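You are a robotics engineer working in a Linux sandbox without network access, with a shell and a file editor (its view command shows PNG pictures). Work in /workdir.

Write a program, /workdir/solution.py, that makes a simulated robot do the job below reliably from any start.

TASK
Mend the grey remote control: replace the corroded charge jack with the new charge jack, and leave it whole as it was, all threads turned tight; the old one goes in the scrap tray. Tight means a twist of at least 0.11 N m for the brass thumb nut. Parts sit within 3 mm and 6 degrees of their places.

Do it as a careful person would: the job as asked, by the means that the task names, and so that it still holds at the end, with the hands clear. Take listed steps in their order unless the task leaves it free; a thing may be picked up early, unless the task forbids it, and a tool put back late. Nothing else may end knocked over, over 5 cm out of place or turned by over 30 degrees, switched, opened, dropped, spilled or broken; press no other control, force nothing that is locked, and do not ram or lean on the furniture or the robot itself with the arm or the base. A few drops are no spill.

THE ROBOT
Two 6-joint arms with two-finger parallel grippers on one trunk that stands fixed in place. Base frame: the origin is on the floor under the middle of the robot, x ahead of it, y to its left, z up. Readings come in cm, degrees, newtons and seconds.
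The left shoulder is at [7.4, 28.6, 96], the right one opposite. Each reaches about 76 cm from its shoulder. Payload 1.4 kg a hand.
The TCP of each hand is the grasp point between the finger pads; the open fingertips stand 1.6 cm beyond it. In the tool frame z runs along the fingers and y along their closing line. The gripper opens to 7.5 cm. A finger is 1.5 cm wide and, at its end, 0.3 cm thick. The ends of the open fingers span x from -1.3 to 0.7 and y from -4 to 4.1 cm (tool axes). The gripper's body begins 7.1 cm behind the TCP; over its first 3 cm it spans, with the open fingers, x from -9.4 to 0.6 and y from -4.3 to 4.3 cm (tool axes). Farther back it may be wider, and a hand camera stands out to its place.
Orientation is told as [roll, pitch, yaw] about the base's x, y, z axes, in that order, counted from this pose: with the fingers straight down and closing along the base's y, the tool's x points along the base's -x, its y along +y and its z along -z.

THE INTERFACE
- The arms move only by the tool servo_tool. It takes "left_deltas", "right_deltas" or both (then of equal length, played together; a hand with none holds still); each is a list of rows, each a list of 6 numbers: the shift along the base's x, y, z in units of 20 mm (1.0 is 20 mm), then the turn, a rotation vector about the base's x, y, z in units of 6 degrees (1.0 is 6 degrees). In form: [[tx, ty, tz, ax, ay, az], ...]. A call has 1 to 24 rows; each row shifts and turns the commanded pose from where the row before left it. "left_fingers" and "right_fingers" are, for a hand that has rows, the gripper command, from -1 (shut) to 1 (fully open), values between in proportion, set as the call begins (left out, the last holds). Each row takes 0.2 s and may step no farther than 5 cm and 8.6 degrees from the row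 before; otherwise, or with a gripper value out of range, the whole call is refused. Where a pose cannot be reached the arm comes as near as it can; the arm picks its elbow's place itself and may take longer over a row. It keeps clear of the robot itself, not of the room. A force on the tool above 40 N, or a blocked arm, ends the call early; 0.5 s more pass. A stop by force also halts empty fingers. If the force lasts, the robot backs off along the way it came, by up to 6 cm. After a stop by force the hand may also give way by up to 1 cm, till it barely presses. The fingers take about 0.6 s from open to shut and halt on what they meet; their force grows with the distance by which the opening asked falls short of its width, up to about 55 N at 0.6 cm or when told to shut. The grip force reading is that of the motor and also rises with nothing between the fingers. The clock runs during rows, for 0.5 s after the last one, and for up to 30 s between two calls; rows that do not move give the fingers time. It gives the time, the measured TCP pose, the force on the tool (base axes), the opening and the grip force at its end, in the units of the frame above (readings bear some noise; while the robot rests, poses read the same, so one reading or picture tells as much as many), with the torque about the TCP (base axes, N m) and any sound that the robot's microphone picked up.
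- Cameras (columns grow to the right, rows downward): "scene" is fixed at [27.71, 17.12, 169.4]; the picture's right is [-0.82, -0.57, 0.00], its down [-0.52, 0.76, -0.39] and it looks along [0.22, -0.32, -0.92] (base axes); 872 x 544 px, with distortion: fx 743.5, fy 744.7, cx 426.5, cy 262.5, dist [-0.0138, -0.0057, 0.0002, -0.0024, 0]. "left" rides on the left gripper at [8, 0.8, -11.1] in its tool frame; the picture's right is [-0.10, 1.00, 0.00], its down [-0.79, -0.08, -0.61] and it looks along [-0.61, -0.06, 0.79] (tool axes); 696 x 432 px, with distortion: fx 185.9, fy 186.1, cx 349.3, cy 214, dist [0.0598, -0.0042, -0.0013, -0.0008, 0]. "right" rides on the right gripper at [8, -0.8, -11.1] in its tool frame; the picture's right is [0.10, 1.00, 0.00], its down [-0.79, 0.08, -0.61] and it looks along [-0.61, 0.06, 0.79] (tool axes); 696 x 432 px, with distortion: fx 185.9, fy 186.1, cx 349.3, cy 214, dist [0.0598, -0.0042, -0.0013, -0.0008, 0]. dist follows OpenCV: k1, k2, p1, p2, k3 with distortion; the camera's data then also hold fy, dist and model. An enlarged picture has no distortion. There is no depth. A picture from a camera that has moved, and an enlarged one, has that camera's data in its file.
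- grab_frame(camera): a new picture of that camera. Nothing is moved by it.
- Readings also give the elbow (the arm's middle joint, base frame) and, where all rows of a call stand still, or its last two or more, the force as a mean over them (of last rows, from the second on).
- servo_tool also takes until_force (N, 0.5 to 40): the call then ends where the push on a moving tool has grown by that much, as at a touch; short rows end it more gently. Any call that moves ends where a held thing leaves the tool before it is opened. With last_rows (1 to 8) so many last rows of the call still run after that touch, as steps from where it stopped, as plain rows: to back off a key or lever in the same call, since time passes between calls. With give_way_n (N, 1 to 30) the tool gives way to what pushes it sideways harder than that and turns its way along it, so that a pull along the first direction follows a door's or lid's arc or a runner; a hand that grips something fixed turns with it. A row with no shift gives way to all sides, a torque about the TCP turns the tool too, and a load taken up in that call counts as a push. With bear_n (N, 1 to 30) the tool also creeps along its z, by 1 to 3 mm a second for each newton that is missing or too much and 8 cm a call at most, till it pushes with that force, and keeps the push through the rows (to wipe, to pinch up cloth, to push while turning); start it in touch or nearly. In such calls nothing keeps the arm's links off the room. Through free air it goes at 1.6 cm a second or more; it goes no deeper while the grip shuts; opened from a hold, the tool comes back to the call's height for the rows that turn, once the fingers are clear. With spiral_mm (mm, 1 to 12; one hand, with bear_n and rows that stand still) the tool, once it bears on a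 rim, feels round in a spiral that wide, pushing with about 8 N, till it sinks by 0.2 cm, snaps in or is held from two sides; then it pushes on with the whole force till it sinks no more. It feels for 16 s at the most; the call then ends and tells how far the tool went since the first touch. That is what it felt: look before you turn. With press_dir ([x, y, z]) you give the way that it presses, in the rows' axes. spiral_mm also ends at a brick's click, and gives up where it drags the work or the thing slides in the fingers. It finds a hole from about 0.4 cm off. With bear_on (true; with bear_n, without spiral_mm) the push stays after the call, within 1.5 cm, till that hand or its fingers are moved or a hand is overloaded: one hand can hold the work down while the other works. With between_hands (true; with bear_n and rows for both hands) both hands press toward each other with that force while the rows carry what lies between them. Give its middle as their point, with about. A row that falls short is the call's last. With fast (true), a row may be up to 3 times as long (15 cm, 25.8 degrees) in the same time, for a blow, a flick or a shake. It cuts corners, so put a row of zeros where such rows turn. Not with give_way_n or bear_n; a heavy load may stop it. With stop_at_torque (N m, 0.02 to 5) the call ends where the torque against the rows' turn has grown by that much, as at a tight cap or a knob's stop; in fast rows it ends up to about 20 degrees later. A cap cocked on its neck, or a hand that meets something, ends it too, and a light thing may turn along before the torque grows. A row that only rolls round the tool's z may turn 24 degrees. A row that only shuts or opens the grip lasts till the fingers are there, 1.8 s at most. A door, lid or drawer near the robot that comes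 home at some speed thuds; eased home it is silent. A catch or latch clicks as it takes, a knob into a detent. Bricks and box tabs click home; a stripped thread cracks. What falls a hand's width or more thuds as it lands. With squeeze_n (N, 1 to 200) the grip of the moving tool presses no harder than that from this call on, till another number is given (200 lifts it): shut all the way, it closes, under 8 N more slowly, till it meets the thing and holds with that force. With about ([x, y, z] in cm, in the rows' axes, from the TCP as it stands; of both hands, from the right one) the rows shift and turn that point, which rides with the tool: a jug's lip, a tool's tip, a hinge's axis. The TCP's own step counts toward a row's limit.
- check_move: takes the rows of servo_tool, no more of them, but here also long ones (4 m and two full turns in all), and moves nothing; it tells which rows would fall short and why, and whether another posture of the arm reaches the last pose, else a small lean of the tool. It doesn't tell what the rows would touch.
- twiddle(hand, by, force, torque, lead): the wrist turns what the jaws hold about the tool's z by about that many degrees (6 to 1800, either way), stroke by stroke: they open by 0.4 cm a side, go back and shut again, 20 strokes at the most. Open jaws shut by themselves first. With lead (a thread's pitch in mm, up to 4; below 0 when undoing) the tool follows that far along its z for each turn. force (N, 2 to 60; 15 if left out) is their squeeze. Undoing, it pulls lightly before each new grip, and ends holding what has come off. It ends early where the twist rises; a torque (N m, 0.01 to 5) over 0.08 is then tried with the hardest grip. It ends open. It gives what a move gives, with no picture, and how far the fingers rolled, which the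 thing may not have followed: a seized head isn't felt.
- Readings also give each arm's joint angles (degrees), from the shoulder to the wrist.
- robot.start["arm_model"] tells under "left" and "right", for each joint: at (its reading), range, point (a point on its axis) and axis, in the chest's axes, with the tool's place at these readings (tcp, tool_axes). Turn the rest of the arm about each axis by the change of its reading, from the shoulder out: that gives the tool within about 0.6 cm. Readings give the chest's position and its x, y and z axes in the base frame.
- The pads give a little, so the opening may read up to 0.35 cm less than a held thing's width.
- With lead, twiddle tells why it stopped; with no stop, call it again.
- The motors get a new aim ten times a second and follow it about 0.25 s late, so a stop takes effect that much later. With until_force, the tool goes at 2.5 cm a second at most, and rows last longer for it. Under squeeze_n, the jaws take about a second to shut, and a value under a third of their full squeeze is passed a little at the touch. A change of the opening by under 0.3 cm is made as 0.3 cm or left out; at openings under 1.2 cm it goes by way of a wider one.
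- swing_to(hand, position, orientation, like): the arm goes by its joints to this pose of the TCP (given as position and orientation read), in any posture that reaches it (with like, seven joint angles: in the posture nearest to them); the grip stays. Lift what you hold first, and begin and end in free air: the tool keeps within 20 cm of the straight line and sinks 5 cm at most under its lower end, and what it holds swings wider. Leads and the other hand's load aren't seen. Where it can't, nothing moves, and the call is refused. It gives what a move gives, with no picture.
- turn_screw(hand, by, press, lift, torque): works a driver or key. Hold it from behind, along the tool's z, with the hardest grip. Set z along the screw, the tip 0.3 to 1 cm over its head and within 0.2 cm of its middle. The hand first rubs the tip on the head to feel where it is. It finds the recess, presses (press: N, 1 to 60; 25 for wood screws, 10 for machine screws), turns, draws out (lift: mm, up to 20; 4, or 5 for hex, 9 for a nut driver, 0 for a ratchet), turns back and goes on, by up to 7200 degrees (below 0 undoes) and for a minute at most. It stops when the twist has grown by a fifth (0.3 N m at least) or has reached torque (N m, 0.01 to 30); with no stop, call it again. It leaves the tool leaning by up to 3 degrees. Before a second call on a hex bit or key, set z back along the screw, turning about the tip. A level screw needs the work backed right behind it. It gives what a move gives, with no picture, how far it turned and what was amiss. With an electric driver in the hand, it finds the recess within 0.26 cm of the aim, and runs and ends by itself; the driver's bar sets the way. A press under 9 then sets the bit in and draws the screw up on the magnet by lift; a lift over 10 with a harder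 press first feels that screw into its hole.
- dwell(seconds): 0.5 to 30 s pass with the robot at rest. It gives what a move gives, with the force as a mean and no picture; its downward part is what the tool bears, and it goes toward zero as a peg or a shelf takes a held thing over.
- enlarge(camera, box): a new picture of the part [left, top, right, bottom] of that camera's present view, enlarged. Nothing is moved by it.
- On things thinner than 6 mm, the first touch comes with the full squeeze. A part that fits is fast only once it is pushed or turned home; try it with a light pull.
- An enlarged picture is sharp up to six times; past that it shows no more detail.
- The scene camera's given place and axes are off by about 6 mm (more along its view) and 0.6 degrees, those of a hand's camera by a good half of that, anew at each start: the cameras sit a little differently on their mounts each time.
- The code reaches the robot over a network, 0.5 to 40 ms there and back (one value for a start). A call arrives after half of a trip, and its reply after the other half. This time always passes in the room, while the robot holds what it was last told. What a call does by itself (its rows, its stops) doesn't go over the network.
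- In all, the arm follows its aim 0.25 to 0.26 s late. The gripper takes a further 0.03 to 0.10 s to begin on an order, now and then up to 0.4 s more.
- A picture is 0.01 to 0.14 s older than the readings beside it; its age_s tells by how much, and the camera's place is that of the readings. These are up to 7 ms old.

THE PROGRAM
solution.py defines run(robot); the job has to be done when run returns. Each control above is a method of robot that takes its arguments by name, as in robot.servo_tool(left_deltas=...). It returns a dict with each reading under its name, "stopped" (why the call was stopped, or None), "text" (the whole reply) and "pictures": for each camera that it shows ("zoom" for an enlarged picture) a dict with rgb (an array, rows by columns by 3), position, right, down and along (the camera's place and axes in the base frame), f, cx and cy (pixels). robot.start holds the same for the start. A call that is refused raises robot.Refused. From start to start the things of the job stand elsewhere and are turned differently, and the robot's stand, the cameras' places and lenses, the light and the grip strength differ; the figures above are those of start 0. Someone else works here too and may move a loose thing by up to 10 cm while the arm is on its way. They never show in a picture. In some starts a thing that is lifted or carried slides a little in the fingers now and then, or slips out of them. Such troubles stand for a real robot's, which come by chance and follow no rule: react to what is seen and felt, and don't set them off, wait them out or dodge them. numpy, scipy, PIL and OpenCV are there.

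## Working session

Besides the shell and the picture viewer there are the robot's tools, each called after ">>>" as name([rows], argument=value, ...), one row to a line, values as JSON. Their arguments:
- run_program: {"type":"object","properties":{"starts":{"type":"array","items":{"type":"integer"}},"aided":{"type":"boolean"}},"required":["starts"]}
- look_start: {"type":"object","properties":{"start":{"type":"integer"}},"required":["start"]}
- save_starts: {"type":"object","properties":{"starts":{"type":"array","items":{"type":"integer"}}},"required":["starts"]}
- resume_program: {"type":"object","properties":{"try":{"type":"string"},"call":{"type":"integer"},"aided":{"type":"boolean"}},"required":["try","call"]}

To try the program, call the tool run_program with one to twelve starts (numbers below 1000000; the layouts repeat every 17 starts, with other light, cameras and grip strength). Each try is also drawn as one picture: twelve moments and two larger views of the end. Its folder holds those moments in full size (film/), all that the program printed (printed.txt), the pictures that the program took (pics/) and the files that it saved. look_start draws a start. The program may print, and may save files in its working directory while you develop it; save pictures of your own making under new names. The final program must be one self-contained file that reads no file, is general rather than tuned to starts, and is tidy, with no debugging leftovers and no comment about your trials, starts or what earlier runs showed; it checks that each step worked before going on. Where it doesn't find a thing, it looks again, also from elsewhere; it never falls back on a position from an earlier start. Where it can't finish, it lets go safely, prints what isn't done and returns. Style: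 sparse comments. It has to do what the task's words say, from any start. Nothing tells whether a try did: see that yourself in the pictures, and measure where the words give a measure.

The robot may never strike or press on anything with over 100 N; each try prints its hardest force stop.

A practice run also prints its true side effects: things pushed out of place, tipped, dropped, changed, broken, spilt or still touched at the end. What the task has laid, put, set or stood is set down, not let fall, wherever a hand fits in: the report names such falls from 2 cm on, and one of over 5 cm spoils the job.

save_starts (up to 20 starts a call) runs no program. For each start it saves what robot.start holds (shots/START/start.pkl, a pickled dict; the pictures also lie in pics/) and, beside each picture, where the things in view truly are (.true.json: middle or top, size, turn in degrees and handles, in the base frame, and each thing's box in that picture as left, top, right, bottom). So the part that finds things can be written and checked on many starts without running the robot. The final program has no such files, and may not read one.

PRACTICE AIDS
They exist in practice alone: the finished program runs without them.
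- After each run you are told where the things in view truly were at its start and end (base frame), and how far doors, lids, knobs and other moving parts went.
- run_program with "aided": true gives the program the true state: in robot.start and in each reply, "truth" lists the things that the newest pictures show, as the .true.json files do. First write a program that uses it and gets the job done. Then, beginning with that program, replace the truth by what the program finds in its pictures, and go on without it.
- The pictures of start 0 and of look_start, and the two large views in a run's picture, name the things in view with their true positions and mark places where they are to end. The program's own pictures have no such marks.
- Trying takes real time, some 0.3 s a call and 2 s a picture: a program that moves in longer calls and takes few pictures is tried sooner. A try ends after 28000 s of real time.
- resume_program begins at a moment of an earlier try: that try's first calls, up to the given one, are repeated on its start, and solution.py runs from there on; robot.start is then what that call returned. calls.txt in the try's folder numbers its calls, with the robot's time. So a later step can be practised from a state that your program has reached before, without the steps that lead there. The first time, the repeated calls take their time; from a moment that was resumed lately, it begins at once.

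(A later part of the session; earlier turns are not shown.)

View /tmp/k.png

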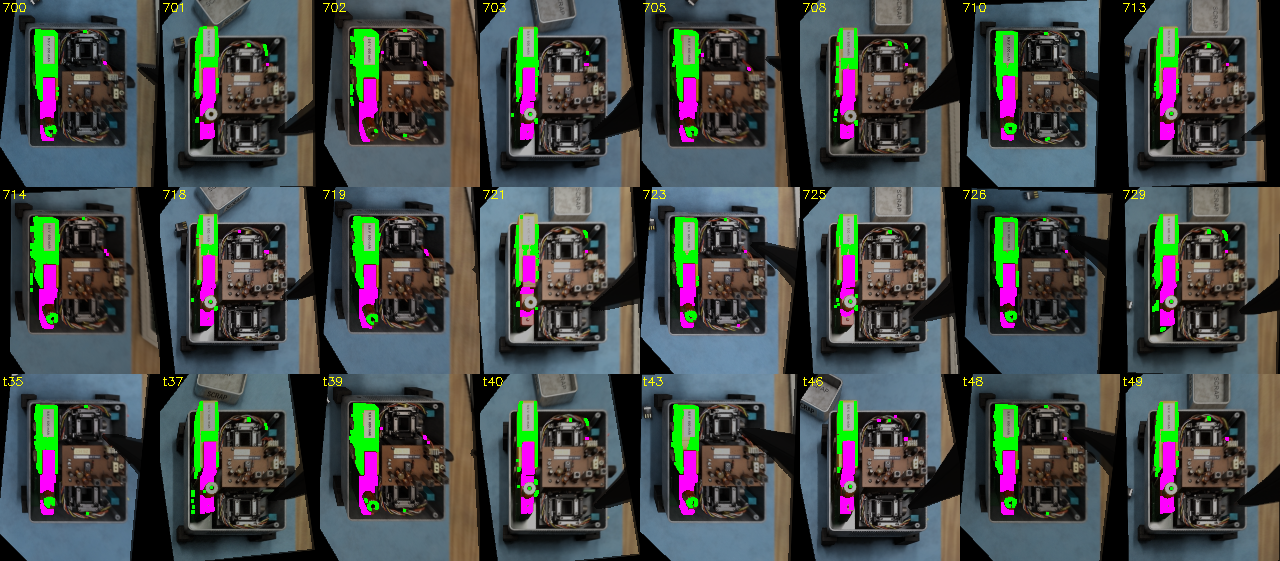

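```bash
cd /workdir && wc -l src/*.py && cat src/a_geometry.py src/b_models.py
```

```text
  106 src/a_geometry.py
  223 src/b_models.py
  176 src/c_vision.py
  414 src/d_arm.py
  531 src/e_bench.py
  447 src/f_job.py
 1897 total
"""Replace the charge jack of the grey remote control.

Lengths are in cm. The work frame has its origin on the mat under the clamp's stud, with y
along the battery pack and z up. The arms' readings are too coarse for the fits, so each hand
camera finds its own pose from the remote's edges and the hands are steered by that.
"""
import contextlib
import functools
import itertools

import cv2
import numpy as np
from scipy.ndimage import gaussian_filter1d, median_filter
from scipy.spatial.transform import Rotation
from scipy.special import log_ndtr

DEG = np.pi / 180
FINGERS_DOWN = np.diag([-1.0, 1.0, -1.0, 1.0])
TIPS = np.array([0, 0, 1.6])
inv = np.linalg.inv
norm = np.linalg.norm


class Trouble(Exception):
    pass


class Jolt(Trouble):
    """A move was stopped by force."""


class NoRoom(Trouble):
    pass


# ---------------------------------------------------------------- poses

def pose(shift=(0, 0, 0), turn=(0, 0, 0)):
    T = np.eye(4)
    T[:3, :3] = cv2.Rodrigues(np.array(turn, float))[0]
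    T[:3, 3] = shift
    return T


def frame(place, axes):
    return pose(place, Rotation.from_matrix(np.transpose(axes)).as_rotvec())


def turn_of(T):
    return Rotation.from_matrix(T[:3, :3]).as_rotvec()


def flat(x, y, z=0.0, yaw=0.0):
    return pose((x, y, z), (0, 0, yaw * DEG))


def yaw_of(T):
    return np.arctan2(-T[0, 1], T[1, 1]) / DEG


def levelled(T):
    return flat(*T[:3, 3], yaw_of(T))


def hand_at(x, y, z, yaw, pitch=0.0):
    """Tool pose with the fingertips at x, y, z; pitch below 0 leans the wrist toward the camera."""
    return flat(x, y, z, yaw) @ pose(turn=(0, pitch * DEG, 0)) @ FINGERS_DOWN @ pose(-TIPS)


def raised(T, height):
    return pose((0, 0, height)) @ T


def turned(T, turn, about):
    return pose(about, turn) @ pose(-np.asarray(about)) @ T


def apply(T, points):
    return np.asarray(points, float) @ T[:3, :3].T + T[:3, 3]


def gap(T, goal):
    """Shift and turn that take T to goal, in the outer frame's axes."""
    return np.r_[goal[:3, 3] - T[:3, 3], turn_of(goal @ inv(T))]


def advanced(T, step):
    moved = pose(turn=step[3:]) @ T
    moved[:3, 3] = T[:3, 3] + step[:3]
    return moved


def crossing(rays):
    """The point nearest to these rays, each a start and a direction."""
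    across = [np.eye(3) - np.outer(way, way) / (way @ way) for _, way in rays]
    return np.linalg.solve(sum(across), sum(A @ start for A, (start, _) in zip(across, rays)))


def spread(shift, degrees):
    return np.r_[np.ones(3) * shift, np.ones(3) * degrees * DEG]


def corners(low, high):
    return np.array(list(itertools.product(*zip(low, high))), float)


# ---------------------------------------------------------------- shapes
# An edge sample holds: point, tangent, normal of the face it bounds, normal of a neighbouring
# face that must be turned away for it to show, and the colour mix that rises into the face.

LIGHT, DARK, BLACK, GREEN = (0.33, 0.34, 0.33), (-0.33, -0.34, -0.33), (0.3, -0.15, -0.9), (-1, 2.2, -1.5)
WARM, RED, YELLOW, GOLD, WHITE = (1, 0, -0.5), (1, -1, 0), (0.5, 0.5, -1), (1, 0.3, -0.5), (0, 0, 1)
TEAL, ANY = (-1.5, 1.5, 0.4), (0, 0, 0)
UP, DOWN = (0, 0, 1), (0, 0, -1)


def line(a, b, colour, face=UP, away=ANY, step=0.15, margin=0.1):
    a, b = np.array(a, float), np.array(b, float)
    length = norm(b - a)
    along = (b - a) / length
    places = np.linspace(margin, length - margin, max(2, int((length - 2 * margin) / step)))
    return np.array([[a + s * along, along, face, away, colour] for s in places])


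def patch(x0, x1, y0, y1, z, colour, **spacing):
    ring = [(x0, y0, z), (x1, y0, z), (x1, y1, z), (x0, y1, z)]
    return np.concatenate([line(ring[i - 1], ring[i], colour, **spacing) for i in range(4)])


def prism(ring, z0, z1, colour, **spacing):
    """The outline of an upright convex body."""
    low, high = (np.c_[ring, np.full(len(ring), z)] for z in (z0, z1))
    sides = np.cross(np.roll(low, -1, 0) - low, UP)
    sides /= norm(sides, axis=1, keepdims=True)
    runs = []
    for i in range(len(ring)):
        for a, b, left, right in ((high[i - 1], high[i], UP, sides[i - 1]),
                                  (low[i - 1], low[i], sides[i - 1], DOWN),
                                  (low[i], high[i], sides[i - 1], sides[i])):
            runs += [line(a, b, colour, left, right, **spacing), line(b, a, colour, right, left, **spacing)]
    return np.concatenate(runs)


def block(low, high, colour, **spacing):
    (x0, y0, z0), (x1, y1, z1) = low, high
    return prism([(x0, y0), (x1, y0), (x1, y1), (x0, y1)], z0, z1, colour, **spacing)


def circle(radius, count):
    angles = np.arange(count) * 2 * np.pi / count
    return radius * np.c_[np.cos(angles), np.sin(angles)]


def disc(x, y, z, radius, colour, count=12):
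    return np.array([[(x + radius * c, y + radius * s, z), (-s, c, 0), UP, ANY, colour]
                     for c, s in circle(1, count)])


def carried(T, edges):
    out = edges.copy()
    out[:, :4] = edges[:, :4] @ T[:3, :3].T
    out[:, 0] += T[:3, 3]
    return out


REMOTE_EDGES = np.concatenate([
    patch(-2.37, 12.53, -5.018, 13.369, 6.057, DARK, step=0.3, margin=1.0),
    block((2.31, 1.095, 6.73), (11.65, 7.165, 6.87), WARM, step=0.3, margin=0.05),
    patch(4.082, 6.483, 5.858, 6.765, 6.9, LIGHT),
    patch(4.065, 6.292, 5.262, 5.698, 6.9, LIGHT),
    patch(7.92, 8.477, 8.432, 10.886, 5.47, LIGHT, step=0.2),
    patch(5.139, 5.671, 8.39, 10.743, 5.47, LIGHT, step=0.2),
    patch(7.922, 8.472, -2.639, -0.165, 5.47, LIGHT, step=0.2),
    patch(5.127, 5.671, -2.691, -0.308, 5.47, LIGHT, step=0.2)])
NEW_JACK_TOP = np.concatenate([
    patch(-0.645, 0.645, 0.63, 0.972, 1.4, LIGHT),
    *(patch(x - 0.1, x + 0.1, -0.975, -0.315, 1.4, GOLD, margin=0.06) for x in (-0.45, 0, 0.45))])
OLD_JACK_TOP = np.concatenate([
    patch(-0.7, 0.7, -1.075, 0.63, 1.4, TEAL),
    *(patch(x - 0.12, x + 0.12, -0.975, -0.1, 1.5, TEAL, margin=0.06) for x in (-0.45, 0, 0.45))])

# One finger's outline as its camera sees it; y is counted from the pad.
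FINGER = np.array([(-2.305, 0.025, -0.53), (-0.535, 0, 1.487), (0.503, 0.021, 1.578),
                   (0.6, 0.267, 1.6), (0.608, 0.763, -1.214), (0.65, 1.888, -3.966),
                   (0.7, 3.4, -7.3), (-9.4, 0.1, -7.3)])


def finger_outlines(width):
    return [(FINGER + (0, width / 2, 0)) * (1, side, 1) for side in (1, -1)]


def finger_edges(width):
    plus, minus = finger_outlines(width)
    runs = [*zip(plus[1:6], plus[:5]), *zip(minus[:5], minus[1:6])]
    return np.concatenate([line(a, b, DARK, (0.6, 0, -0.8), step=min(0.12, norm(b - a) / 15),
                                margin=max(0.08, 0.15 * norm(b - a))) for a, b in runs])


def wire(runs, step):
    return np.concatenate([np.linspace(a, b, int(norm(b - a) / step) + 2) for a, b in runs])


def box_edges(boxes):
    return [(a, b) for box in boxes for a, b in itertools.combinations(corners(*box), 2) if (a != b).sum() == 1]


@functools.cache
def hand_points(width):
    """Points on the outside of the hand, its camera and its wrist."""
    fingers = [(outline[i - 1], outline[i]) for outline in finger_outlines(width) for i in range(len(FINGER))]
    boxes = ((-9.4, -4.8, -12), (0.7, 4.8, -7.1)), ((0, -2.5, -14), (10, 2.5, -9.3)), ((-8, -3.5, -25), (-0.8, 3.5, -12))
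    return np.r_[wire(fingers, 0.6), wire(box_edges(boxes), 0.9)]


def clearance(points, boxes):
    least = np.inf
    for place, low, high in boxes:
        local = apply(inv(place), points)
        outside = np.maximum(np.subtract(low, local), local - high)
        least = min(least, (norm(np.maximum(outside, 0), axis=1) + np.minimum(outside.max(1), 0)).min())
    return least


BENCH_HEIGHT = 75.2
MAT, MAT_THICKNESS = np.array([(-9.4, -26.6), (20.6, 30.9)]), 1.2
REMOTE_BOXES = [(np.eye(4), *box) for box in (
    ((-2.65, -5.3, 0), (12.8, 13.65, 6.1)), ((1.9, -4, 6), (12, 12.3, 7.2)), ((2.3, 1, 7), (11.7, 7.2, 8.2)),
    ((12.8, -4, 1), (14.7, 12.5, 6)), ((-0.3, -0.3, 6), (0.3, 0.3, 8.3)),
    *(((x, y, 0), (x + 3, y + 3, 3.3)) for x in (-3.6, 10.75) for y in (-6.25, 11.6)))]
HOLLOW_REMOTE = [(np.eye(4), (-2.65, -5.3, 2.75), (12.8, 13.65, 6.1)), *REMOTE_BOXES[1:]]  # it stands on four blocks
OPEN_SIDES = [(flat(-2.65, 4.2), 7), (flat(5.1, 13.65, 0, -90), 5.3), (flat(5.1, -5.3, 0, 90), 5.3)]
KEEP_OUT = [(np.eye(4), *box) for box in (
    ((23, -60, 0), (60, 60, 35)), ((6, 37.5, 0), (60, 60, 5)), ((8, -60, 0), (60, -30, 7)))]
TRUNK = (-30, -22, 0), (14.8, 22, 130)  # in the base frame


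def over_mat(place):
    """How far inside the mat's edge each of these places is."""
    place = np.asarray(place)[..., :2]
    return np.minimum(place - MAT[0], MAT[1] - place).min(-1)


UPRIGHT, SIDES, ENDS = (0, 0), [(0, 90), (0, -90)], [(90, 0), (-90, 0)]


class Part:
    """A loose thing. Its frame lies on its underside, turned like the work frame when it is seated.

    It is made of blocks, the first of which is gripped. A lie tells by how many degrees it
    is tipped about x and y.
    """

    def __init__(self, name, blocks, edges, falls=(), seat=None, hold=(0, 0.35), yaw=90, weight=0.0):
        self.name, self.hold, self.yaw, self.weight = name, hold, yaw, weight
        self.solid, self.drawing = np.concatenate([corners(*block) for block in blocks]), edges
        self.core, self.wire = np.subtract(blocks[0][1], blocks[0][0]), wire(box_edges(blocks), 0.7)
        self.long = self.core[1] > 5
        self.lies = [UPRIGHT, *falls]
        self.seat = None if seat is None else pose(seat)
        self.pose = self.lost_at = None
        self.rolling = np.zeros(3)  # the axis about which it was last tipped
        self.lay(UPRIGHT)

    def lay(self, lie):
        about_x, about_y = np.radians(lie)
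        tipped = pose(turn=(about_x, 0, 0)) @ pose(turn=(0, about_y, 0)) @ pose((0, 0, -self.core[2] / 2))
        self.tipped = raised(tipped, -apply(tipped, self.solid)[:, 2].min())
        self.points, self.marked = apply(self.tipped, self.solid), carried(self.tipped, self.drawing)
        self.box = np.array([self.points.min(0), self.points.max(0)])
        self.size = self.box[1] - self.box[0]
        self.lie, self.tumbled = lie, lie != UPRIGHT
        self.righting = -np.sign((0, about_y, 0) if about_y else (about_x, 0, 0))
        self.round = "nut" in self.name and not self.tumbled
        # Marks that were out of sight may be on any face, so a tumbled part is followed by its outline.
        self.edges = self.marked[self.marked[:, 3].any(1)] if self.tumbled else self.marked

    def lose(self, place):
        self.pose, self.lost_at = None, place[:3, 3]

    def corners(self, margin=0.0):
        return corners(self.box[0] - margin, self.box[1] + margin)

    def across(self, grip):
        return self.core[0] if self.round else round(abs(grip[:3, 1] @ self.tipped[:3, :3]) @ self.core, 2)

    def grip(self, pitch=-11, turn=0):
        """The tool's pose in the part's frame."""
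        y, z = self.hold
        if self.tumbled:
            centre = apply(self.tipped, (0, y, self.core[2] / 2))
            depth = 0.8 - abs(self.tipped[2, [0, 2]]) @ self.core[[0, 2]] / 2 if self.long else 0.2
            return hand_at(*centre, self.yaw + turn, pitch) @ pose((0, 0, depth))
        if "jack" in self.name:  # the leaning fingers must pass the case's end wall
            y = min(0, 0.27 + 2.2 * np.tan(pitch * DEG)) * (turn == 0)
        return hand_at(0, y, z + 0.6 * abs(np.sin(pitch * DEG)), self.yaw + turn, pitch)

    def tipping(self, grip):
        """How to hold the tumbled part on the mat so that it settles on its next face, or None."""
        hand = hand_points(self.across(grip) + 0.6)
        for degrees in (90, 80, 70, 60) if self.long else (90, 80, 70):
            T = pose(turn=self.righting * degrees * DEG)
            T = raised(T, -apply(T, self.points)[:, 2].min())
            if (apply(T @ grip, hand)[:, 2] > np.where(hand[:, 2] > -7, -0.2, 0.3 if self.long else 1.2)).all():
                return T
        return None


def make_parts():
    nut = [prism(circle(0.88, 20), 0.03, 1.37, YELLOW, margin=0.07),
           disc(0, 0, 1.4, 0.86, ANY, 20), disc(0, 0, 1.4, 0.31, DARK)]
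    nut += [carried(pose((0, 0, 1.4), (np.pi, 0, 0)), edges) for edges in nut[1:]]
    base = block((-0.9, -2.8, 0), (0.9, 2.75, 1), RED, margin=0.3)
    tongue = block((-0.9, 2.35, 1.4), (0.9, 7, 1.75), RED, margin=0.2)
    holes = np.r_[disc(0, -2, 1, 0.25, (-1, 0, 0)), disc(0, 0, 1, 0.3, (-1, 0, 0))]
    clamp = [base[base[:, 0, 1] < 1.8], tongue[tongue[:, 0, 1] > 3], holes,
             carried(pose((0, 0, 1), (0, np.pi, 0)), holes)]
    pack = [block((-1.38, -4.95, 0.05), (1.38, 4.95, 2.71), YELLOW, step=0.3, margin=0.5),
            patch(-0.807, 0.807, 0.52, 4.54, 2.81, WHITE, step=0.2)]
    jack_body, jack_fit = [((-0.75, -1.1, 0), (0.75, 1.1, 1.4))], ((0, 12.25, 3.3), (0, 0.6), -90)
    jack = lambda colour, step: block((-0.72, -1.075, 0), (0.72, 1.075, 1.33), colour, step=step, margin=0.2)
    tray = block((-3.45, -4.45, 0.1), (3.45, 4.45, 1.8), WARM, step=0.3, margin=0.9)
    return (Part("thumb nut", [((-0.9, -0.9, 0), (0.9, 0.9, 1.4))], np.concatenate(nut), SIDES[:1], (0, 0, 7.3)),
            Part("pack clamp", [((-0.9, -2.8, 0), (0.9, 2.75, 1)), ((-0.9, 2.35, 1.4), (0.9, 7, 1.75))],
                 np.concatenate(clamp), [*SIDES, (8, 180)], (0, 0, 6.3), (0.8, 0.35)),
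            Part("battery pack", [((-1.4, -5, 0), (1.4, 5, 2.8))], np.concatenate(pack), SIDES,
                 (0, 8.3, 4.9), (0, 1.3), -90, weight=2.0),
            Part("corroded jack", jack_body, jack(GREEN, 0.1), ENDS[:1], *jack_fit),
            Part("new jack", jack_body, np.concatenate([jack(BLACK, 0.25), NEW_JACK_TOP]), SIDES + ENDS, *jack_fit),
            Part("scrap tray", [((-3.5, -4.5, 0), (3.5, 4.5, 1.8))], tray))
```

```bash
cd /workdir && cat src/c_vision.py
```

```text
# ---------------------------------------------------------------- vision

class Shot:
    """A picture; points are given to it in the camera's frame."""

    def __init__(self, picture):
        self.rgb = np.asarray(picture["rgb"], np.float32)
        self.f = picture["f"]
        self.centre = np.array([picture["cx"], picture["cy"]])
        self.k1, self.k2 = picture.get("dist", (0, 0))[:2]
        self.given = frame(picture["position"], [picture[k] for k in ("right", "down", "along")])
        self.size = np.array(self.rgb.shape[1::-1])
        self.clear = np.ones(self.rgb.shape[:2], np.uint8)

    def pixels(self, points):
        ray = points[..., :2] / np.maximum(points[..., 2:], 0.05)
        r2 = np.minimum((ray ** 2).sum(-1, keepdims=True), 6)
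        return self.f * ray * (1 + self.k1 * r2 + self.k2 * r2 ** 2) + self.centre

    def hide(self, points, hull=True, border=2):
        outline = np.clip(self.pixels(points), -9000, 9000).round().astype(np.int32)
        outline = cv2.convexHull(outline) if hull else outline
        cv2.fillPoly(self.clear, [outline], 0)
        cv2.polylines(self.clear, [outline], True, 0, 2 * border)

    def shows(self, uv):
        inside = ((uv > 3) & (uv < self.size - 4)).all(-1)
        at = np.where(inside[..., None], uv, 0).round().astype(int)
        return inside & (self.clear[at[..., 1], at[..., 0]] > 0)

    @staticmethod
    def facing(edges):
        return ((edges[:, 2] * edges[:, 0]).sum(1) < 0) & ((edges[:, 3] * edges[:, 0]).sum(1) >= 0)

    def share_shown(self, edges):
        return self.visible(edges)[0].sum() / self.facing(edges).sum()

    def visible(self, edges):
        """The samples that should show, with their pixels and inward normals."""
        uv = self.pixels(edges[:, 0])
        keep = self.facing(edges) & self.shows(uv) & (edges[:, 0, 2] > 1)
        along = self.pixels(edges[keep, 0] + 0.01 * edges[keep, 1]) - uv[keep]
        along /= norm(along, axis=1, keepdims=True) + 1e-12
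        return keep, uv[keep], along[:, ::-1] * (1, -1)

    def offsets(self, uv, normals, colours, reach):
        """Distance along each normal to the nearest strong edge of the right colour."""
        s = np.arange(-reach - 2, reach + 2.01, 0.5)
        profile = 0
        for aside in (-1, 0, 1):
            start = uv + aside * normals[:, ::-1] * (1, -1)
            at = (start[:, None] + normals[:, None] * s[:, None]).astype(np.float32)
            profile = profile + cv2.remap(self.rgb, at[..., 0], at[..., 1], cv2.INTER_LINEAR,
                                          borderMode=cv2.BORDER_REPLICATE) / 3
        change = 2 * gaussian_filter1d(profile, 1.6, axis=1, order=1, mode="nearest")
        slope = np.where(colours.any(1)[:, None], np.einsum("nsc,nc->ns", change, colours), norm(change, axis=2) / 2)
        middle = slope[:, 1:-1]
        peak = (middle >= slope[:, :-2]) & (middle > slope[:, 2:]) & (abs(s[1:-1]) <= reach)
        score = np.where(peak, middle, 0) * np.exp(-0.5 * (s[1:-1] / reach) ** 2)
        rows, k = np.arange(len(uv)), score.argmax(1) + 1
        a, b, c = slope[rows, k - 1], slope[rows, k], slope[rows, k + 1]
        found = score.max(1) > 2.5
        return np.where(found, s[k] + 0.25 * (a - c) / np.minimum(a - 2 * b + c, -1e-6), 0), found

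    def best_shifts(self, guesses, radius, coarse):
        """For each set of edge samples: how well it matches at best, and that shift in pixels."""
        small = cv2.GaussianBlur(np.sqrt(self.rgb + 10), (0, 0), 0.9 * coarse)[::coarse, ::coarse]
        r = int(np.ceil(radius / coarse))
        slopes = np.pad(np.array(np.gradient(small, axis=(1, 0))), ((0, 0), (r, r + 1), (r, r + 1), (0, 0)))
        fields = {}
        for edges in guesses:
            keep, uv, normals = self.visible(edges)
            total = np.zeros((2 * r + 1, 2 * r + 1), np.float32)
            for (u, v), n, colour in zip((uv / coarse).round().astype(int), normals.astype(np.float32),
                                         map(tuple, edges[keep, 4])):
                if colour not in fields:
                    field = slopes @ np.float32(colour if any(colour) else LIGHT)
                    fields[colour] = field / (norm(field, axis=0) + 0.25)
                window = fields[colour][:, v:v + 2 * r + 1, u:u + 2 * r + 1]
                total += np.maximum(n[0] * window[0] + n[1] * window[1], 0 if any(colour) else -0.8) ** 2
            place = np.unravel_index(total.argmax(), total.shape)
            yield total.max() / (len(uv) + 10), (np.array(place[::-1]) - r) * float(coarse)

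    def fit(self, view, edges, doubt, shift, coarse):
        """Pull an edge model with the pose `view` onto the picture, starting `shift` pixels aside."""
        D, matched = np.eye(4), None
        for reach in [0, *(coarse * np.array([4, 3, 3, 2.5, 2, 1.5, 1, 1, 0.75]))]:
            T = view @ D
            seen = carried(T, edges)
            keep, uv, normals = self.visible(seen)
            if keep.sum() < 8:
                return D, 0.0, 0
            if reach:
                offset, found = self.offsets(uv, normals, seen[keep, 4], reach)
                weight = found / (1 + (offset / max(0.3 * coarse, reach / 3)) ** 2) ** 2
                matched = found & (abs(offset) < coarse / 2)
            else:
                offset, weight = normals @ shift, np.ones(len(uv))
            points = seen[keep, 0]
            pull = np.c_[normals, -(normals * points[:, :2]).sum(1) / points[:, 2]]
            pull = (pull * self.f / points[:, 2:]) @ T[:3, :3]
            J = np.c_[pull, np.cross(edges[keep, 0], pull)]
            weight = weight * (2 / coarse) ** 2
            step = np.linalg.solve(J.T @ (J * weight[:, None]) + np.diag(doubt ** -2.0),
                                   J.T @ (weight * offset) - gap(np.eye(4), D) / doubt ** 2)
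            D = D @ pose(step[:3], step[3:])
        return D, matched.mean(), matched.sum()

    def match(self, view, edges, doubt, radius, guesses=(np.eye(4),), coarse=2):
        """Correct the pose `view` of an edge model; doubt is its uncertainty in its own axes.

        Gives the correction, the share of the visible samples that match, and their number.
        """
        thinned = edges[::1 + self.visible(carried(view, edges))[0].sum() // 200]
        starts = zip(self.best_shifts([carried(view @ g, thinned) for g in guesses], radius, coarse), guesses)
        fits = []
        for (_, shift), guess in sorted(starts, key=lambda start: -start[0][0])[:4]:
            D, share, count = self.fit(view @ guess, edges, doubt, shift, coarse)
            fits.append((guess @ D, share, count))
        return max(fits, key=lambda found: found[1] * found[2] / (found[2] + 10))

    def colours(self, points):
        """The colours at these points, and whether each of them shows."""
        uv = self.pixels(points).astype(np.float32)
        smooth = cv2.GaussianBlur(self.rgb, (0, 0), 0.8)
        return cv2.remap(smooth, uv[..., 0], uv[..., 1], cv2.INTER_LINEAR), self.shows(uv) & (points[..., 2] > 1)


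def grid(low, high, z, step):
    x, y = np.meshgrid(*(np.arange(a, b, step) for a, b in zip(low, high)))
    return np.dstack([x, y, np.full(x.shape, z)])


def blobs(mask, places, thin=3):
    """The places of each connected patch of a mask."""
    mask = cv2.morphologyEx(mask.astype(np.uint8), cv2.MORPH_OPEN, np.ones((thin, thin), np.uint8))
    count, labels = cv2.connectedComponents(mask)
    return [places[labels == label] for label in range(1, count)]


def tints(rgb):
    """How much redder than green, and how much greener than blue, whatever the brightness."""
    logs = np.log(rgb + 8)
    return logs[..., 0] - logs[..., 1], logs[..., 1] - logs[..., 2]


def is_red(rgb):
    redder, greener = tints(rgb)
    return (redder > 0.3) & (greener < 0.45 * redder)


def is_yellow(rgb):
    redder, greener = tints(rgb)
    return (greener > 0.5) & (redder < 0.45 * greener)


def spot_remote(shot, height):
    """The work frame that best explains a red clamp, a yellow pack and a dark case on the blue mat."""
    step, half = 0.35, 17.5
    places = grid((5, -55), (85, 55), height + 7, step)
    rgb, shown = shot.colours(apply(inv(shot.given), places))
    light = rgb.max(-1) / np.percentile(shot.rgb.max(-1), 80)
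    signs = [is_red(rgb) & (light > 0.3), is_yellow(rgb) & (light > 0.3),
             (sum(tints(rgb)) < -0.15) & (light > 0.25), light < 0.5]
    middle, best = pose((5.1, 4.2, 0)), (-np.inf, None)
    for yaw in range(-180, 180, 4):
        local = apply(middle @ flat(0, 0, 0, -yaw), grid((-half, -half), (half, half), 0, step))
        within = lambda x, y, dx, dy: (abs(local[..., :2] - (x, y)) < (dx, dy)).all(-1) * np.float32(1)
        areas = (within(0, 2.1, 0.9, 4.9), within(0, 8.3, 1.4, 5),
                 within(5.1, 4.2, 12, 14) - within(5.1, 4.2, 8.5, 10.5), within(7.2, 4.2, 5.2, 9))
        score = np.prod([cv2.matchTemplate(np.float32(np.where(shown, sign, 0.1)), area / area.sum(), cv2.TM_CCORR)
                         + 0.02 for sign, area in zip(signs, areas)], axis=0)
        v, u = np.unravel_index(score.argmax(), score.shape)
        if score.max() ** 0.25 > best[0]:
            best = (score.max() ** 0.25, flat(*(places[v, u, :2] + half), height, yaw) @ inv(middle))
    return best
```

```bash
cd /workdir && cat src/d_arm.py
```

```text
# ---------------------------------------------------------------- arms

class Chain:
    MOVING = [0, 1, 3, 4, 5, 6]

    def __init__(self, model, chest):
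        self.start = np.radians(model["at"])[self.MOVING]
        self.points = np.array(model["point"])[self.MOVING] + chest
        axes = np.array(model["axis"])[self.MOVING]
        self.axes = axes / norm(axes, axis=1, keepdims=True)
        self.home = frame(np.add(model["tcp"], chest), model["tool_axes"])
        self.low, self.high = np.radians(model["range"])[self.MOVING].T + [[4 * DEG], [-4 * DEG]]
        self.low[2] = 30 * DEG  # the elbow stays well bent
        self.neutral = np.array([25, 35, 80, 60, 90, 0]) * DEG

    def forward(self, q):
        """Tool pose and its Jacobian."""
        T, points, axes = np.eye(4), [], []
        for point, axis, angle in zip(self.points, self.axes, q - self.start):
            points.append(apply(T, point))
            axes.append(T[:3, :3] @ axis)
            joint = pose(turn=axis * angle)
            joint[:3, 3] = point - joint[:3, :3] @ point
            T = T @ joint
        T = T @ self.home
        return T, np.c_[np.cross(axes, T[:3, 3] - points), axes].T


def solve(forward, goal, q):
    """Joint angles at which forward gives the goal, or None."""
    for _ in range(30):
        T, J = forward(q)
        error = gap(T, goal)
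        if abs(error).max() < 1e-5:
            return q
        step = np.linalg.lstsq(J, error, rcond=None)[0]
        q = q + step * min(1, 0.4 / abs(step).max())
        q[2] = max(q[2], 20 * DEG)
    return None


def eased(n):
    return np.r_[np.arange(1, n), n - 0.4, n - 0.1, n] / n


SAFE_HEIGHT = 11.5


class Arm:
    STIFFNESS = np.array([8000, 8000, 8000, 1000, 1000, 1000])  # N cm per radian
    JERK = np.array([0.14, 0.2, 0.3, 0.07, 0.05, 0.1]) * DEG  # scatter of a small move
    LAG = np.array([[0.6, 0.53, 0.88, 1.25, 1.1, 0.95], [0.6, 0.33, 1.1, 1.25, 1.1, 0.95]]) * DEG  # for each way
    LAG_PER_CM = np.outer([0.024, 0.043], [0, 1, 0, 0, 0, 0]) * DEG  # of reach
    SUBSETS = [np.array(s) for s in itertools.product((False, True), repeat=6) if any(s)]

    def __init__(self, robot, name):
        start = robot.start
        self.robot, self.name = robot, name
        self.side = 1 if name == "left" else -1
        self.chain = Chain(start["arm_model"][name], start["chest position"])
        self.q, self.heard = self.chain.start, ""
        self.note(start)
        self.command = self.read
        self.wide = Shot(start["pictures"][name])
        self.mount = self.given_mount = inv(self.read) @ self.wide.given
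        self.more_lag = np.zeros((2, 6))
        self.locate(np.eye(4))
        self.other = self.load = self.held = None
        self.aim = self.way = self.push = None

    def note(self, reply):
        get = lambda key: np.array(reply[f"{self.name}_{key}"], float)
        turn = Rotation.from_euler("xyz", get("orientation"), degrees=True).as_rotvec()
        self.read = pose(get("position"), turn) @ FINGERS_DOWN
        told = np.radians(get("joint angles"))[Chain.MOVING]
        exact = solve(self.chain.forward, self.read, told)
        self.q = told if exact is None else exact
        self.width, self.squeeze = float(get("grip_width")), float(get("grip_force"))
        self.force, self.torque = get("ft_force"), get("wrist_torque")
        self.heard += str(reply.get("heard") or "")
        self.reply = reply  # LOG
        return reply

    # Where the tool truly is: the readings, plus joint offsets learnt from pictures.

    def locate(self, work):
        self.to_work = inv(work)
        self.bias = np.zeros(10)
        self.bias_doubt = np.diag(np.r_[np.full(6, 2 * DEG), 2, 2, 0.7, 5 * DEG] ** 2)
        self.trim = np.eye(4)
        self.fixes = []

    def modelled(self, q, bias):
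        T, J = self.chain.forward(q + bias[:6])
        W = pose(bias[6:9], (0, 0, bias[9])) @ self.to_work
        return W @ T, np.r_[W[:3, :3] @ J[:3], W[:3, :3] @ J[3:]]

    def true(self, q):
        T, J = self.modelled(q, self.bias)
        return T @ self.trim, J

    @property
    def tool(self):
        return self.true(self.q)[0]

    @property
    def camera(self):
        return self.tool @ self.mount

    @property
    def empty(self):
        return not self.load or self.width < self.load.core.min() - 0.4

    def learn(self, q, camera):
        tool, before, P = camera @ inv(self.mount), self.bias, self.bias_doubt
        for _ in range(3):
            T = self.modelled(q, self.bias)[0]
            H = np.array([gap(T, self.modelled(q, self.bias + d)[0]) for d in 1e-4 * np.eye(10)]).T / 1e-4
            gain = P @ H.T @ inv(H @ P @ H.T + np.diag(spread(0.1, 0.25) ** 2))
            self.bias = before + gain @ (gap(T, tool) + H @ (self.bias - before))
        drift = np.r_[np.full(6, 0.03 * DEG), 0.02, 0.02, 0, 0.03 * DEG]
        self.bias_doubt = P - gain @ H @ P + np.diag(drift ** 2)
        self.trim = inv(self.modelled(q, self.bias)[0]) @ tool
        self.fixes.append((q, camera))

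    def zoom(self, points, masked=True):
        """An enlarged picture of these points, given in the tool's frame, with the hand at rest."""
        uv = np.clip(self.wide.pixels(apply(inv(self.mount), points)), 0, self.wide.size)
        half = np.maximum(np.ptp(uv, axis=0) / 2, self.wide.size / 12)
        middle = np.clip((uv.max(0) + uv.min(0)) / 2, half, self.wide.size - half)
        box = [int(v) for v in (*(middle - half), *(middle + half))]
        take = lambda: Shot(self.robot.enlarge(camera=self.name, box=box)["pictures"]["zoom"])
        shot = take()
        if norm(gap(self.read @ self.given_mount, shot.given)[:3]) > 0.08:
            LOG(self, "moving", gap(self.read @ self.given_mount, shot.given))
            self.note(self.robot.dwell(seconds=0.5))
            shot = take()
            self.given_mount = inv(self.read) @ shot.given
        if masked:
            self.mask(shot)
        return shot

    def mask(self, shot):
        for outline in finger_outlines(self.width):
            shot.hide(apply(inv(self.mount), outline), hull=False)
        shot.hide(apply(inv(self.mount), corners((-9.4, -4.6, -13), (0.7, 4.6, -6.6))))

    def fix(self):
        """Find the tool's true pose from the remote's edges, if they are in view."""
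        view, edges = inv(self.mount), carried(inv(self.tool), REMOTE_EDGES)
        self.wide.clear[:] = 1
        self.mask(self.wide)
        keep, uv, _ = self.wide.visible(carried(view, edges))
        near = edges[keep, 0][(abs(uv - self.wide.centre + (0, 30)) < (200, 130)).all(1)]
        tracking = self.fixes and len(near) > 100 and norm((self.fixes[-1][1] - self.camera)[:3, 3]) < 5
        if keep.sum() < 150 and not tracking or self.camera[2, 3] < 12:
            return False
        for wide_search in (False, True) if tracking or self.fixes and len(near) > 170 else (True, True):
            if wide_search:
                shot = self.zoom(np.concatenate([edges[keep, 0] + c for c in corners((-3, -3, 0), (3, 3, 0))]))
                guesses = [pose((0, 0, z), (0, 0, a * DEG)) for z in range(-2, 3) for a in range(-12, 13, 3)]
                search = spread(3, 4), 0.25 * shot.f, guesses
            else:
                shot = self.zoom(np.concatenate([near + 0.5, near - 0.5]))
                search = spread(0.5, 0.5), 0.05 * shot.f
            if self.load:
                shot.hide(apply(view @ self.held, self.load.corners()))
            D, share, count = shot.match(view, edges, *search)
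            for _ in range(3 if wide_search else int(share < 0.65)):
                tilts = [raised(turned(D, (a * DEG, b * DEG, 0), apply(D, edges[:, 0].mean(0))), z / 6)
                         for a, b, z in itertools.product((-4, 0, 4), repeat=3)]
                again = shot.match(view, edges, search[0], 0.06 * shot.f, tilts)
                if again[1] > share + 0.02:
                    D, share, count = again
            LOG(self, "fix", gap(np.eye(4), D), share, count, shot)
            needed = (150 if wide_search else 85) if tracking else 120 if self.fixes else 220
            if share > 0.5 and count > needed:
                self.learn(self.q, self.tool @ inv(D) @ self.mount)
                return True
        return False

    def find_fingers(self):
        """Correct the camera's place on the hand from where it sees the open fingers."""
        shot = self.zoom(corners((-1, -5.5, -3), (1.5, 5.5, 2.5)), masked=False)
        guesses = [pose(self.mount[:3, 2] * d) for d in np.arange(-1.2, 1.3, 0.3)]
        D, share, _ = shot.match(inv(self.mount), finger_edges(self.width), spread(1, 0.15), 0.08 * shot.f, guesses)
        LOG(self, "fingers", gap(np.eye(4), D), share, _, shot)
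        if share > 0.6:
            self.mount, fixes = inv(D) @ self.mount, self.fixes
            self.locate(inv(self.to_work))
            for q, camera in fixes:
                self.learn(q, camera)
        return share > 0.6

    # Moving: every joint sticks until its command leads by that joint's lag.

    def posture(self, goal, q=None):
        q = solve(self.true, goal, self.chain.neutral if q is None else q)
        return q if q is not None and (q >= self.chain.low).all() and (q <= self.chain.high).all() else None

    def reaches(self, goal):
        """Whether the arm gets there without folding up on itself."""
        postures = (self.posture(raised(goal, height)) for height in (-1, 3))
        return all(q is not None and q[2] < 150 * DEG and q[3] > -70 * DEG for q in postures)

    def leant(self, T, degrees):
        """The pose with the wrist leant toward the shoulder."""
        tips = apply(T, TIPS)
        axis = np.cross(UP, apply(self.to_work, self.chain.points[0]) - tips)
        return turned(T, axis / norm(axis) * degrees * DEG, tips)

    def nearest(self, goal):
        """The goal, leant a little if the arm would have to stretch for it."""
        for degrees in range(15):
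            q = solve(self.true, self.leant(goal, degrees), self.q)
            if q is not None and q[2] > self.chain.low[2] - 2 * DEG:
                return self.leant(goal, degrees)
        return goal

    def above(self, T, height):
        """A posture with the fingertips over those of T, at this height or more."""
        T = raised(T, max(0, height - apply(T, TIPS)[2]))
        for share, degrees in itertools.product((0, 0.2, 0.5), (*range(0, 50, 6), -12, -24, -36)):
            q = self.posture(self.leant(turned(T, (0, 0, -share * yaw_of(T) * DEG), apply(T, TIPS)), degrees))
            if q is not None:
                return q
        raise Trouble(f"a place is out of the {self.name} arm's reach")

    def send(self, commands, opening=None, **options):
        rows = []
        longest = np.array([4.5, 8.2 * DEG]) * (3 if options.get("fast") else 1)
        for q in commands:
            T = self.chain.forward(q)[0]
            step = gap(self.command, T)
            n = int((norm(step.reshape(2, 3), axis=1) / longest).max()) + 1
            rows += [(step / n / spread(2, 6)).tolist()] * n
            self.command = T
        if opening is not None:
            options[f"{self.name}_fingers"] = float(np.clip(opening / 3.75 - 1, -1, 1))
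        rows = rows or [[0.0] * 6]
        for i in range(0, len(rows), 24):
            reply = self.note(self.robot.servo_tool(**{f"{self.name}_deltas": rows[i:i + 24]}, **options))
            why = reply["stopped"] or next((key for key in reply if "out of reach" in key), None)
            if why:
                LOG(self, "STOP", why, self.force, self.width, self.heard[-12:])
                for arm in (self, self.other):
                    arm.note(reply)
                    arm.command = arm.read
                    arm.anchor()
                raise (Jolt if "force" in why else Trouble)(f"the {self.name} arm stopped: {why}")

    def anchor(self):
        """Set the command outright, where the hand is: summed rows drift, and a stop loses it."""
        self.aim, T = None, self.chain.forward(self.at_ease(self.q))[0]
        angles = Rotation.from_matrix((T @ FINGERS_DOWN)[:3, :3]).as_euler("xyz", degrees=True)
        with contextlib.suppress(self.robot.Refused):
            before = self.read  # LOG
            self.note(self.robot.swing_to(hand=self.name, position=T[:3, 3].tolist(), orientation=angles.tolist(),
                                          like=np.insert(self.q / DEG, 2, 0).tolist()))
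            LOG(self, "anchor", gap(before, self.read), self.reply["stopped"] or "")
            self.command = T

    def lead(self, q, way):
        """The command's lead for joints going this way (-1 to 1 each)."""
        reach = norm((self.chain.forward(q)[0][:3, 3] - self.chain.points[0])[:2])
        lag = self.LAG + self.LAG_PER_CM * reach + self.more_lag
        return (lag[0] - lag[1]) / 2 + way * lag.mean(0)

    def at_ease(self, q):
        return q + self.lead(q, 0) + self.strain(q)

    def strain(self, q, force=(0, 0, 0), twist=0.0, point=TIPS):
        """The further lead that bears the load and exerts a force (N) and a twist (N m)."""
        T, J = self.true(q)
        force = np.add(force, (0, 0, self.load.weight if self.load else 0))
        torque = np.cross(T[:3, :3] @ point, force) + (0, 0, 100 * twist)
        return J.T @ np.r_[force, torque] / self.STIFFNESS

    def follow(self, path, learn=False, force=(0, 0, 0), **options):
        """Run through joint postures, then take the strain off the joints."""
        aim, ways, commands = self.q, [np.zeros(6)], []
        for q in path:
            going = (abs(q - aim) > self.JERK / 2) | ((q - aim) * ways[-1] > 0)
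            ways.append(np.where(going, np.sign(q - aim), ways[-1]))
            lead = self.lead(q, ways[-1]) + self.strain(q, force)
            if len(path) > 1 and not commands:
                commands.append(aim + lead)
            aim = np.where(going, q, aim)
            commands.append(aim + lead)
        before = self.q  # LOG
        self.aim, way = None, ways[-1]
        self.send(commands + commands[-1:] * 2 + [self.at_ease(aim)], **options)
        LOG(self, "DATA", before, path, commands[-1], way, learn)
        if learn:
            steady = (np.array(ways[-5:]) * way >= 0).all(0)
            short = np.clip(0.5 * (aim - self.q) * way, -0.2 * DEG, 0.2 * DEG) * steady
            self.more_lag = np.clip(self.more_lag + short * [way > 0, way < 0], -0.7 * DEG, 0.7 * DEG)

    def line_to(self, goal, step, q):
        """Postures along a straight line, slowing toward its end."""
        start = self.true(q)[0]
        way = gap(start, goal)
        n = int(max(norm(way[:3]) / step, norm(way[3:]) / (7 * DEG))) + 1
        path = []
        for share in eased(n):
            q = solve(self.true, advanced(start, way * share), q)
            if q is None:
                raise Trouble(f"a place is out of the {self.name} arm's reach")
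            path.append(q)
        return path

    def go(self, goal, step=1.5, **options):
        self.follow(self.line_to(self.nearest(goal), step, self.q), **options)
        LOG(self, "go", gap(self.tool, goal), self.heard[-12:])

    def travel(self, goal, height=SAFE_HEIGHT, opening=None):
        """Rise, cross over by the joints, and come down to the goal."""
        self.anchor()
        here, there = apply(self.tool, TIPS), apply(goal, TIPS)
        if norm((there - here)[:2]) < 1.2 and norm(gap(self.tool, goal)[3:]) < 10 * DEG:
            height = max(here[2], there[2])
        up, over = self.above(self.tool, height), self.above(goal, height)
        n = int(abs((over - up) / (np.array([4, 4, 5, 7, 7, 7]) * DEG)).max()) + 1
        path = self.line_to(self.true(up)[0], 1.5, self.q)
        if opening is not None and here[2] < 8.5:  # the fingers only open once they are clear
            self.follow(path)
            path = []
        for share in eased(n):
            q = up + (over - up) * share
            T = self.true(q)[0]
            path.append(q if apply(T, TIPS)[2] > height - 0.3 else self.above(T, height))
        if there[2] < height:
            path += self.line_to(self.true(self.above(goal, 0))[0], 1.5, over)
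        self.follow(path, True, opening=opening)
        LOG(self, "travel", gap(self.tool, goal), self.heard[-12:])

    def drive(self, stages, point=TIPS):
        """Move in contact. A stage is a goal, the force to exert there and a number of rows."""
        if self.aim is None:
            self.aim, self.way, self.push = self.q, np.zeros(6), self.strain(self.q)
        commands = []
        for goal, force, rows in stages:
            q = self.line_to(goal, 5, self.aim)[-1]
            step, push = q - self.aim, self.strain(q, force, point=point)
            self.way = np.where(abs(step) > 0.15 * DEG, np.sign(step), self.way * (0, 1, 1, 0, 0, 0))
            commands += list(np.linspace(self.aim + self.push, q + push, rows + 1)[1:] + self.lead(q, self.way))
            self.aim, self.push = q, push
        self.send(commands + commands[-1:])
        LOG(self, "drive", gap(goal, self.tool), force, self.force, self.width, self.heard[-12:])

    def bears(self, stages, point=TIPS):
        """Drive where a part may give suddenly; false if the jolt stopped the move."""
        with contextlib.suppress(Jolt):
            self.drive(stages, point)
            return True
        return False

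    def jacobian(self, point):
        T, J = self.true(self.q)
        J[:3] += np.cross(J[3:].T, T[:3, :3] @ point).T
        return J

    def straight_pull(self):
        """A pull of 1 N upward, aimed so that the hand springs nearly straight up when it comes free."""
        J = self.jacobian(TIPS)[:3]
        force = np.linalg.solve(J / self.STIFFNESS @ J.T, UP)
        return force / force[2] * (0.7, 0.7, 1)

    def relax(self):
        self.aim = None
        self.send([self.at_ease(self.q)])

    def miss(self, goal, point):
        return gap(self.tool @ pose(point), goal @ pose(point))

    def nudge(self, goal, slack, point):
        """One small move, by those joints that give the best chance of ending within the slack."""
        A, wanted = self.jacobian(point) / slack[:, None], self.miss(goal, point) / slack
        options = []
        for moving in self.SUBSETS:
            step = np.zeros(6)
            B = A[:, moving]
            step[moving] = np.linalg.solve(B.T @ B + np.diag((0.03 * norm(B, axis=0)) ** 2), B.T @ wanted)
            step[abs(step) < self.JERK / 2] = 0
            scatter = np.hypot(norm(A * (step != 0) * (self.JERK + 0.03 * abs(step)), axis=1), 0.2)
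            left = abs(A @ step - wanted)
            options.append(((log_ndtr((1 - left) / scatter) + log_ndtr((1 + left) / scatter)).sum(), step))
        step = max(options, key=lambda option: option[0])[1]
        before = self.q  # LOG
        self.follow([self.q + step], True)
        LOG(self, "nudge", self.miss(goal, point), step / DEG, (self.q - before) / DEG)

    def settle(self, goal, slack, point=TIPS, tries=6):
        for _ in range(tries):
            if (abs(self.miss(goal, point)) < slack).all():
                return True
            self.nudge(goal, slack, point)
        return (abs(self.miss(goal, point)) < slack).all()

    def align(self, goal, slack, point=TIPS, looks=5):
        """Settle on the goal until a picture confirms it."""
        goal = self.nearest(goal)
        for _ in range(looks):
            self.fix()
            if (abs(self.miss(goal, point)) < slack).all():
                return True
            self.settle(goal, 0.8 * slack, point, 3)
        return False

    def grip(self, opening, **options):
        self.send([], opening, **options)
        LOG(self, "grip", self.width, self.squeeze, self.heard[-12:])
```

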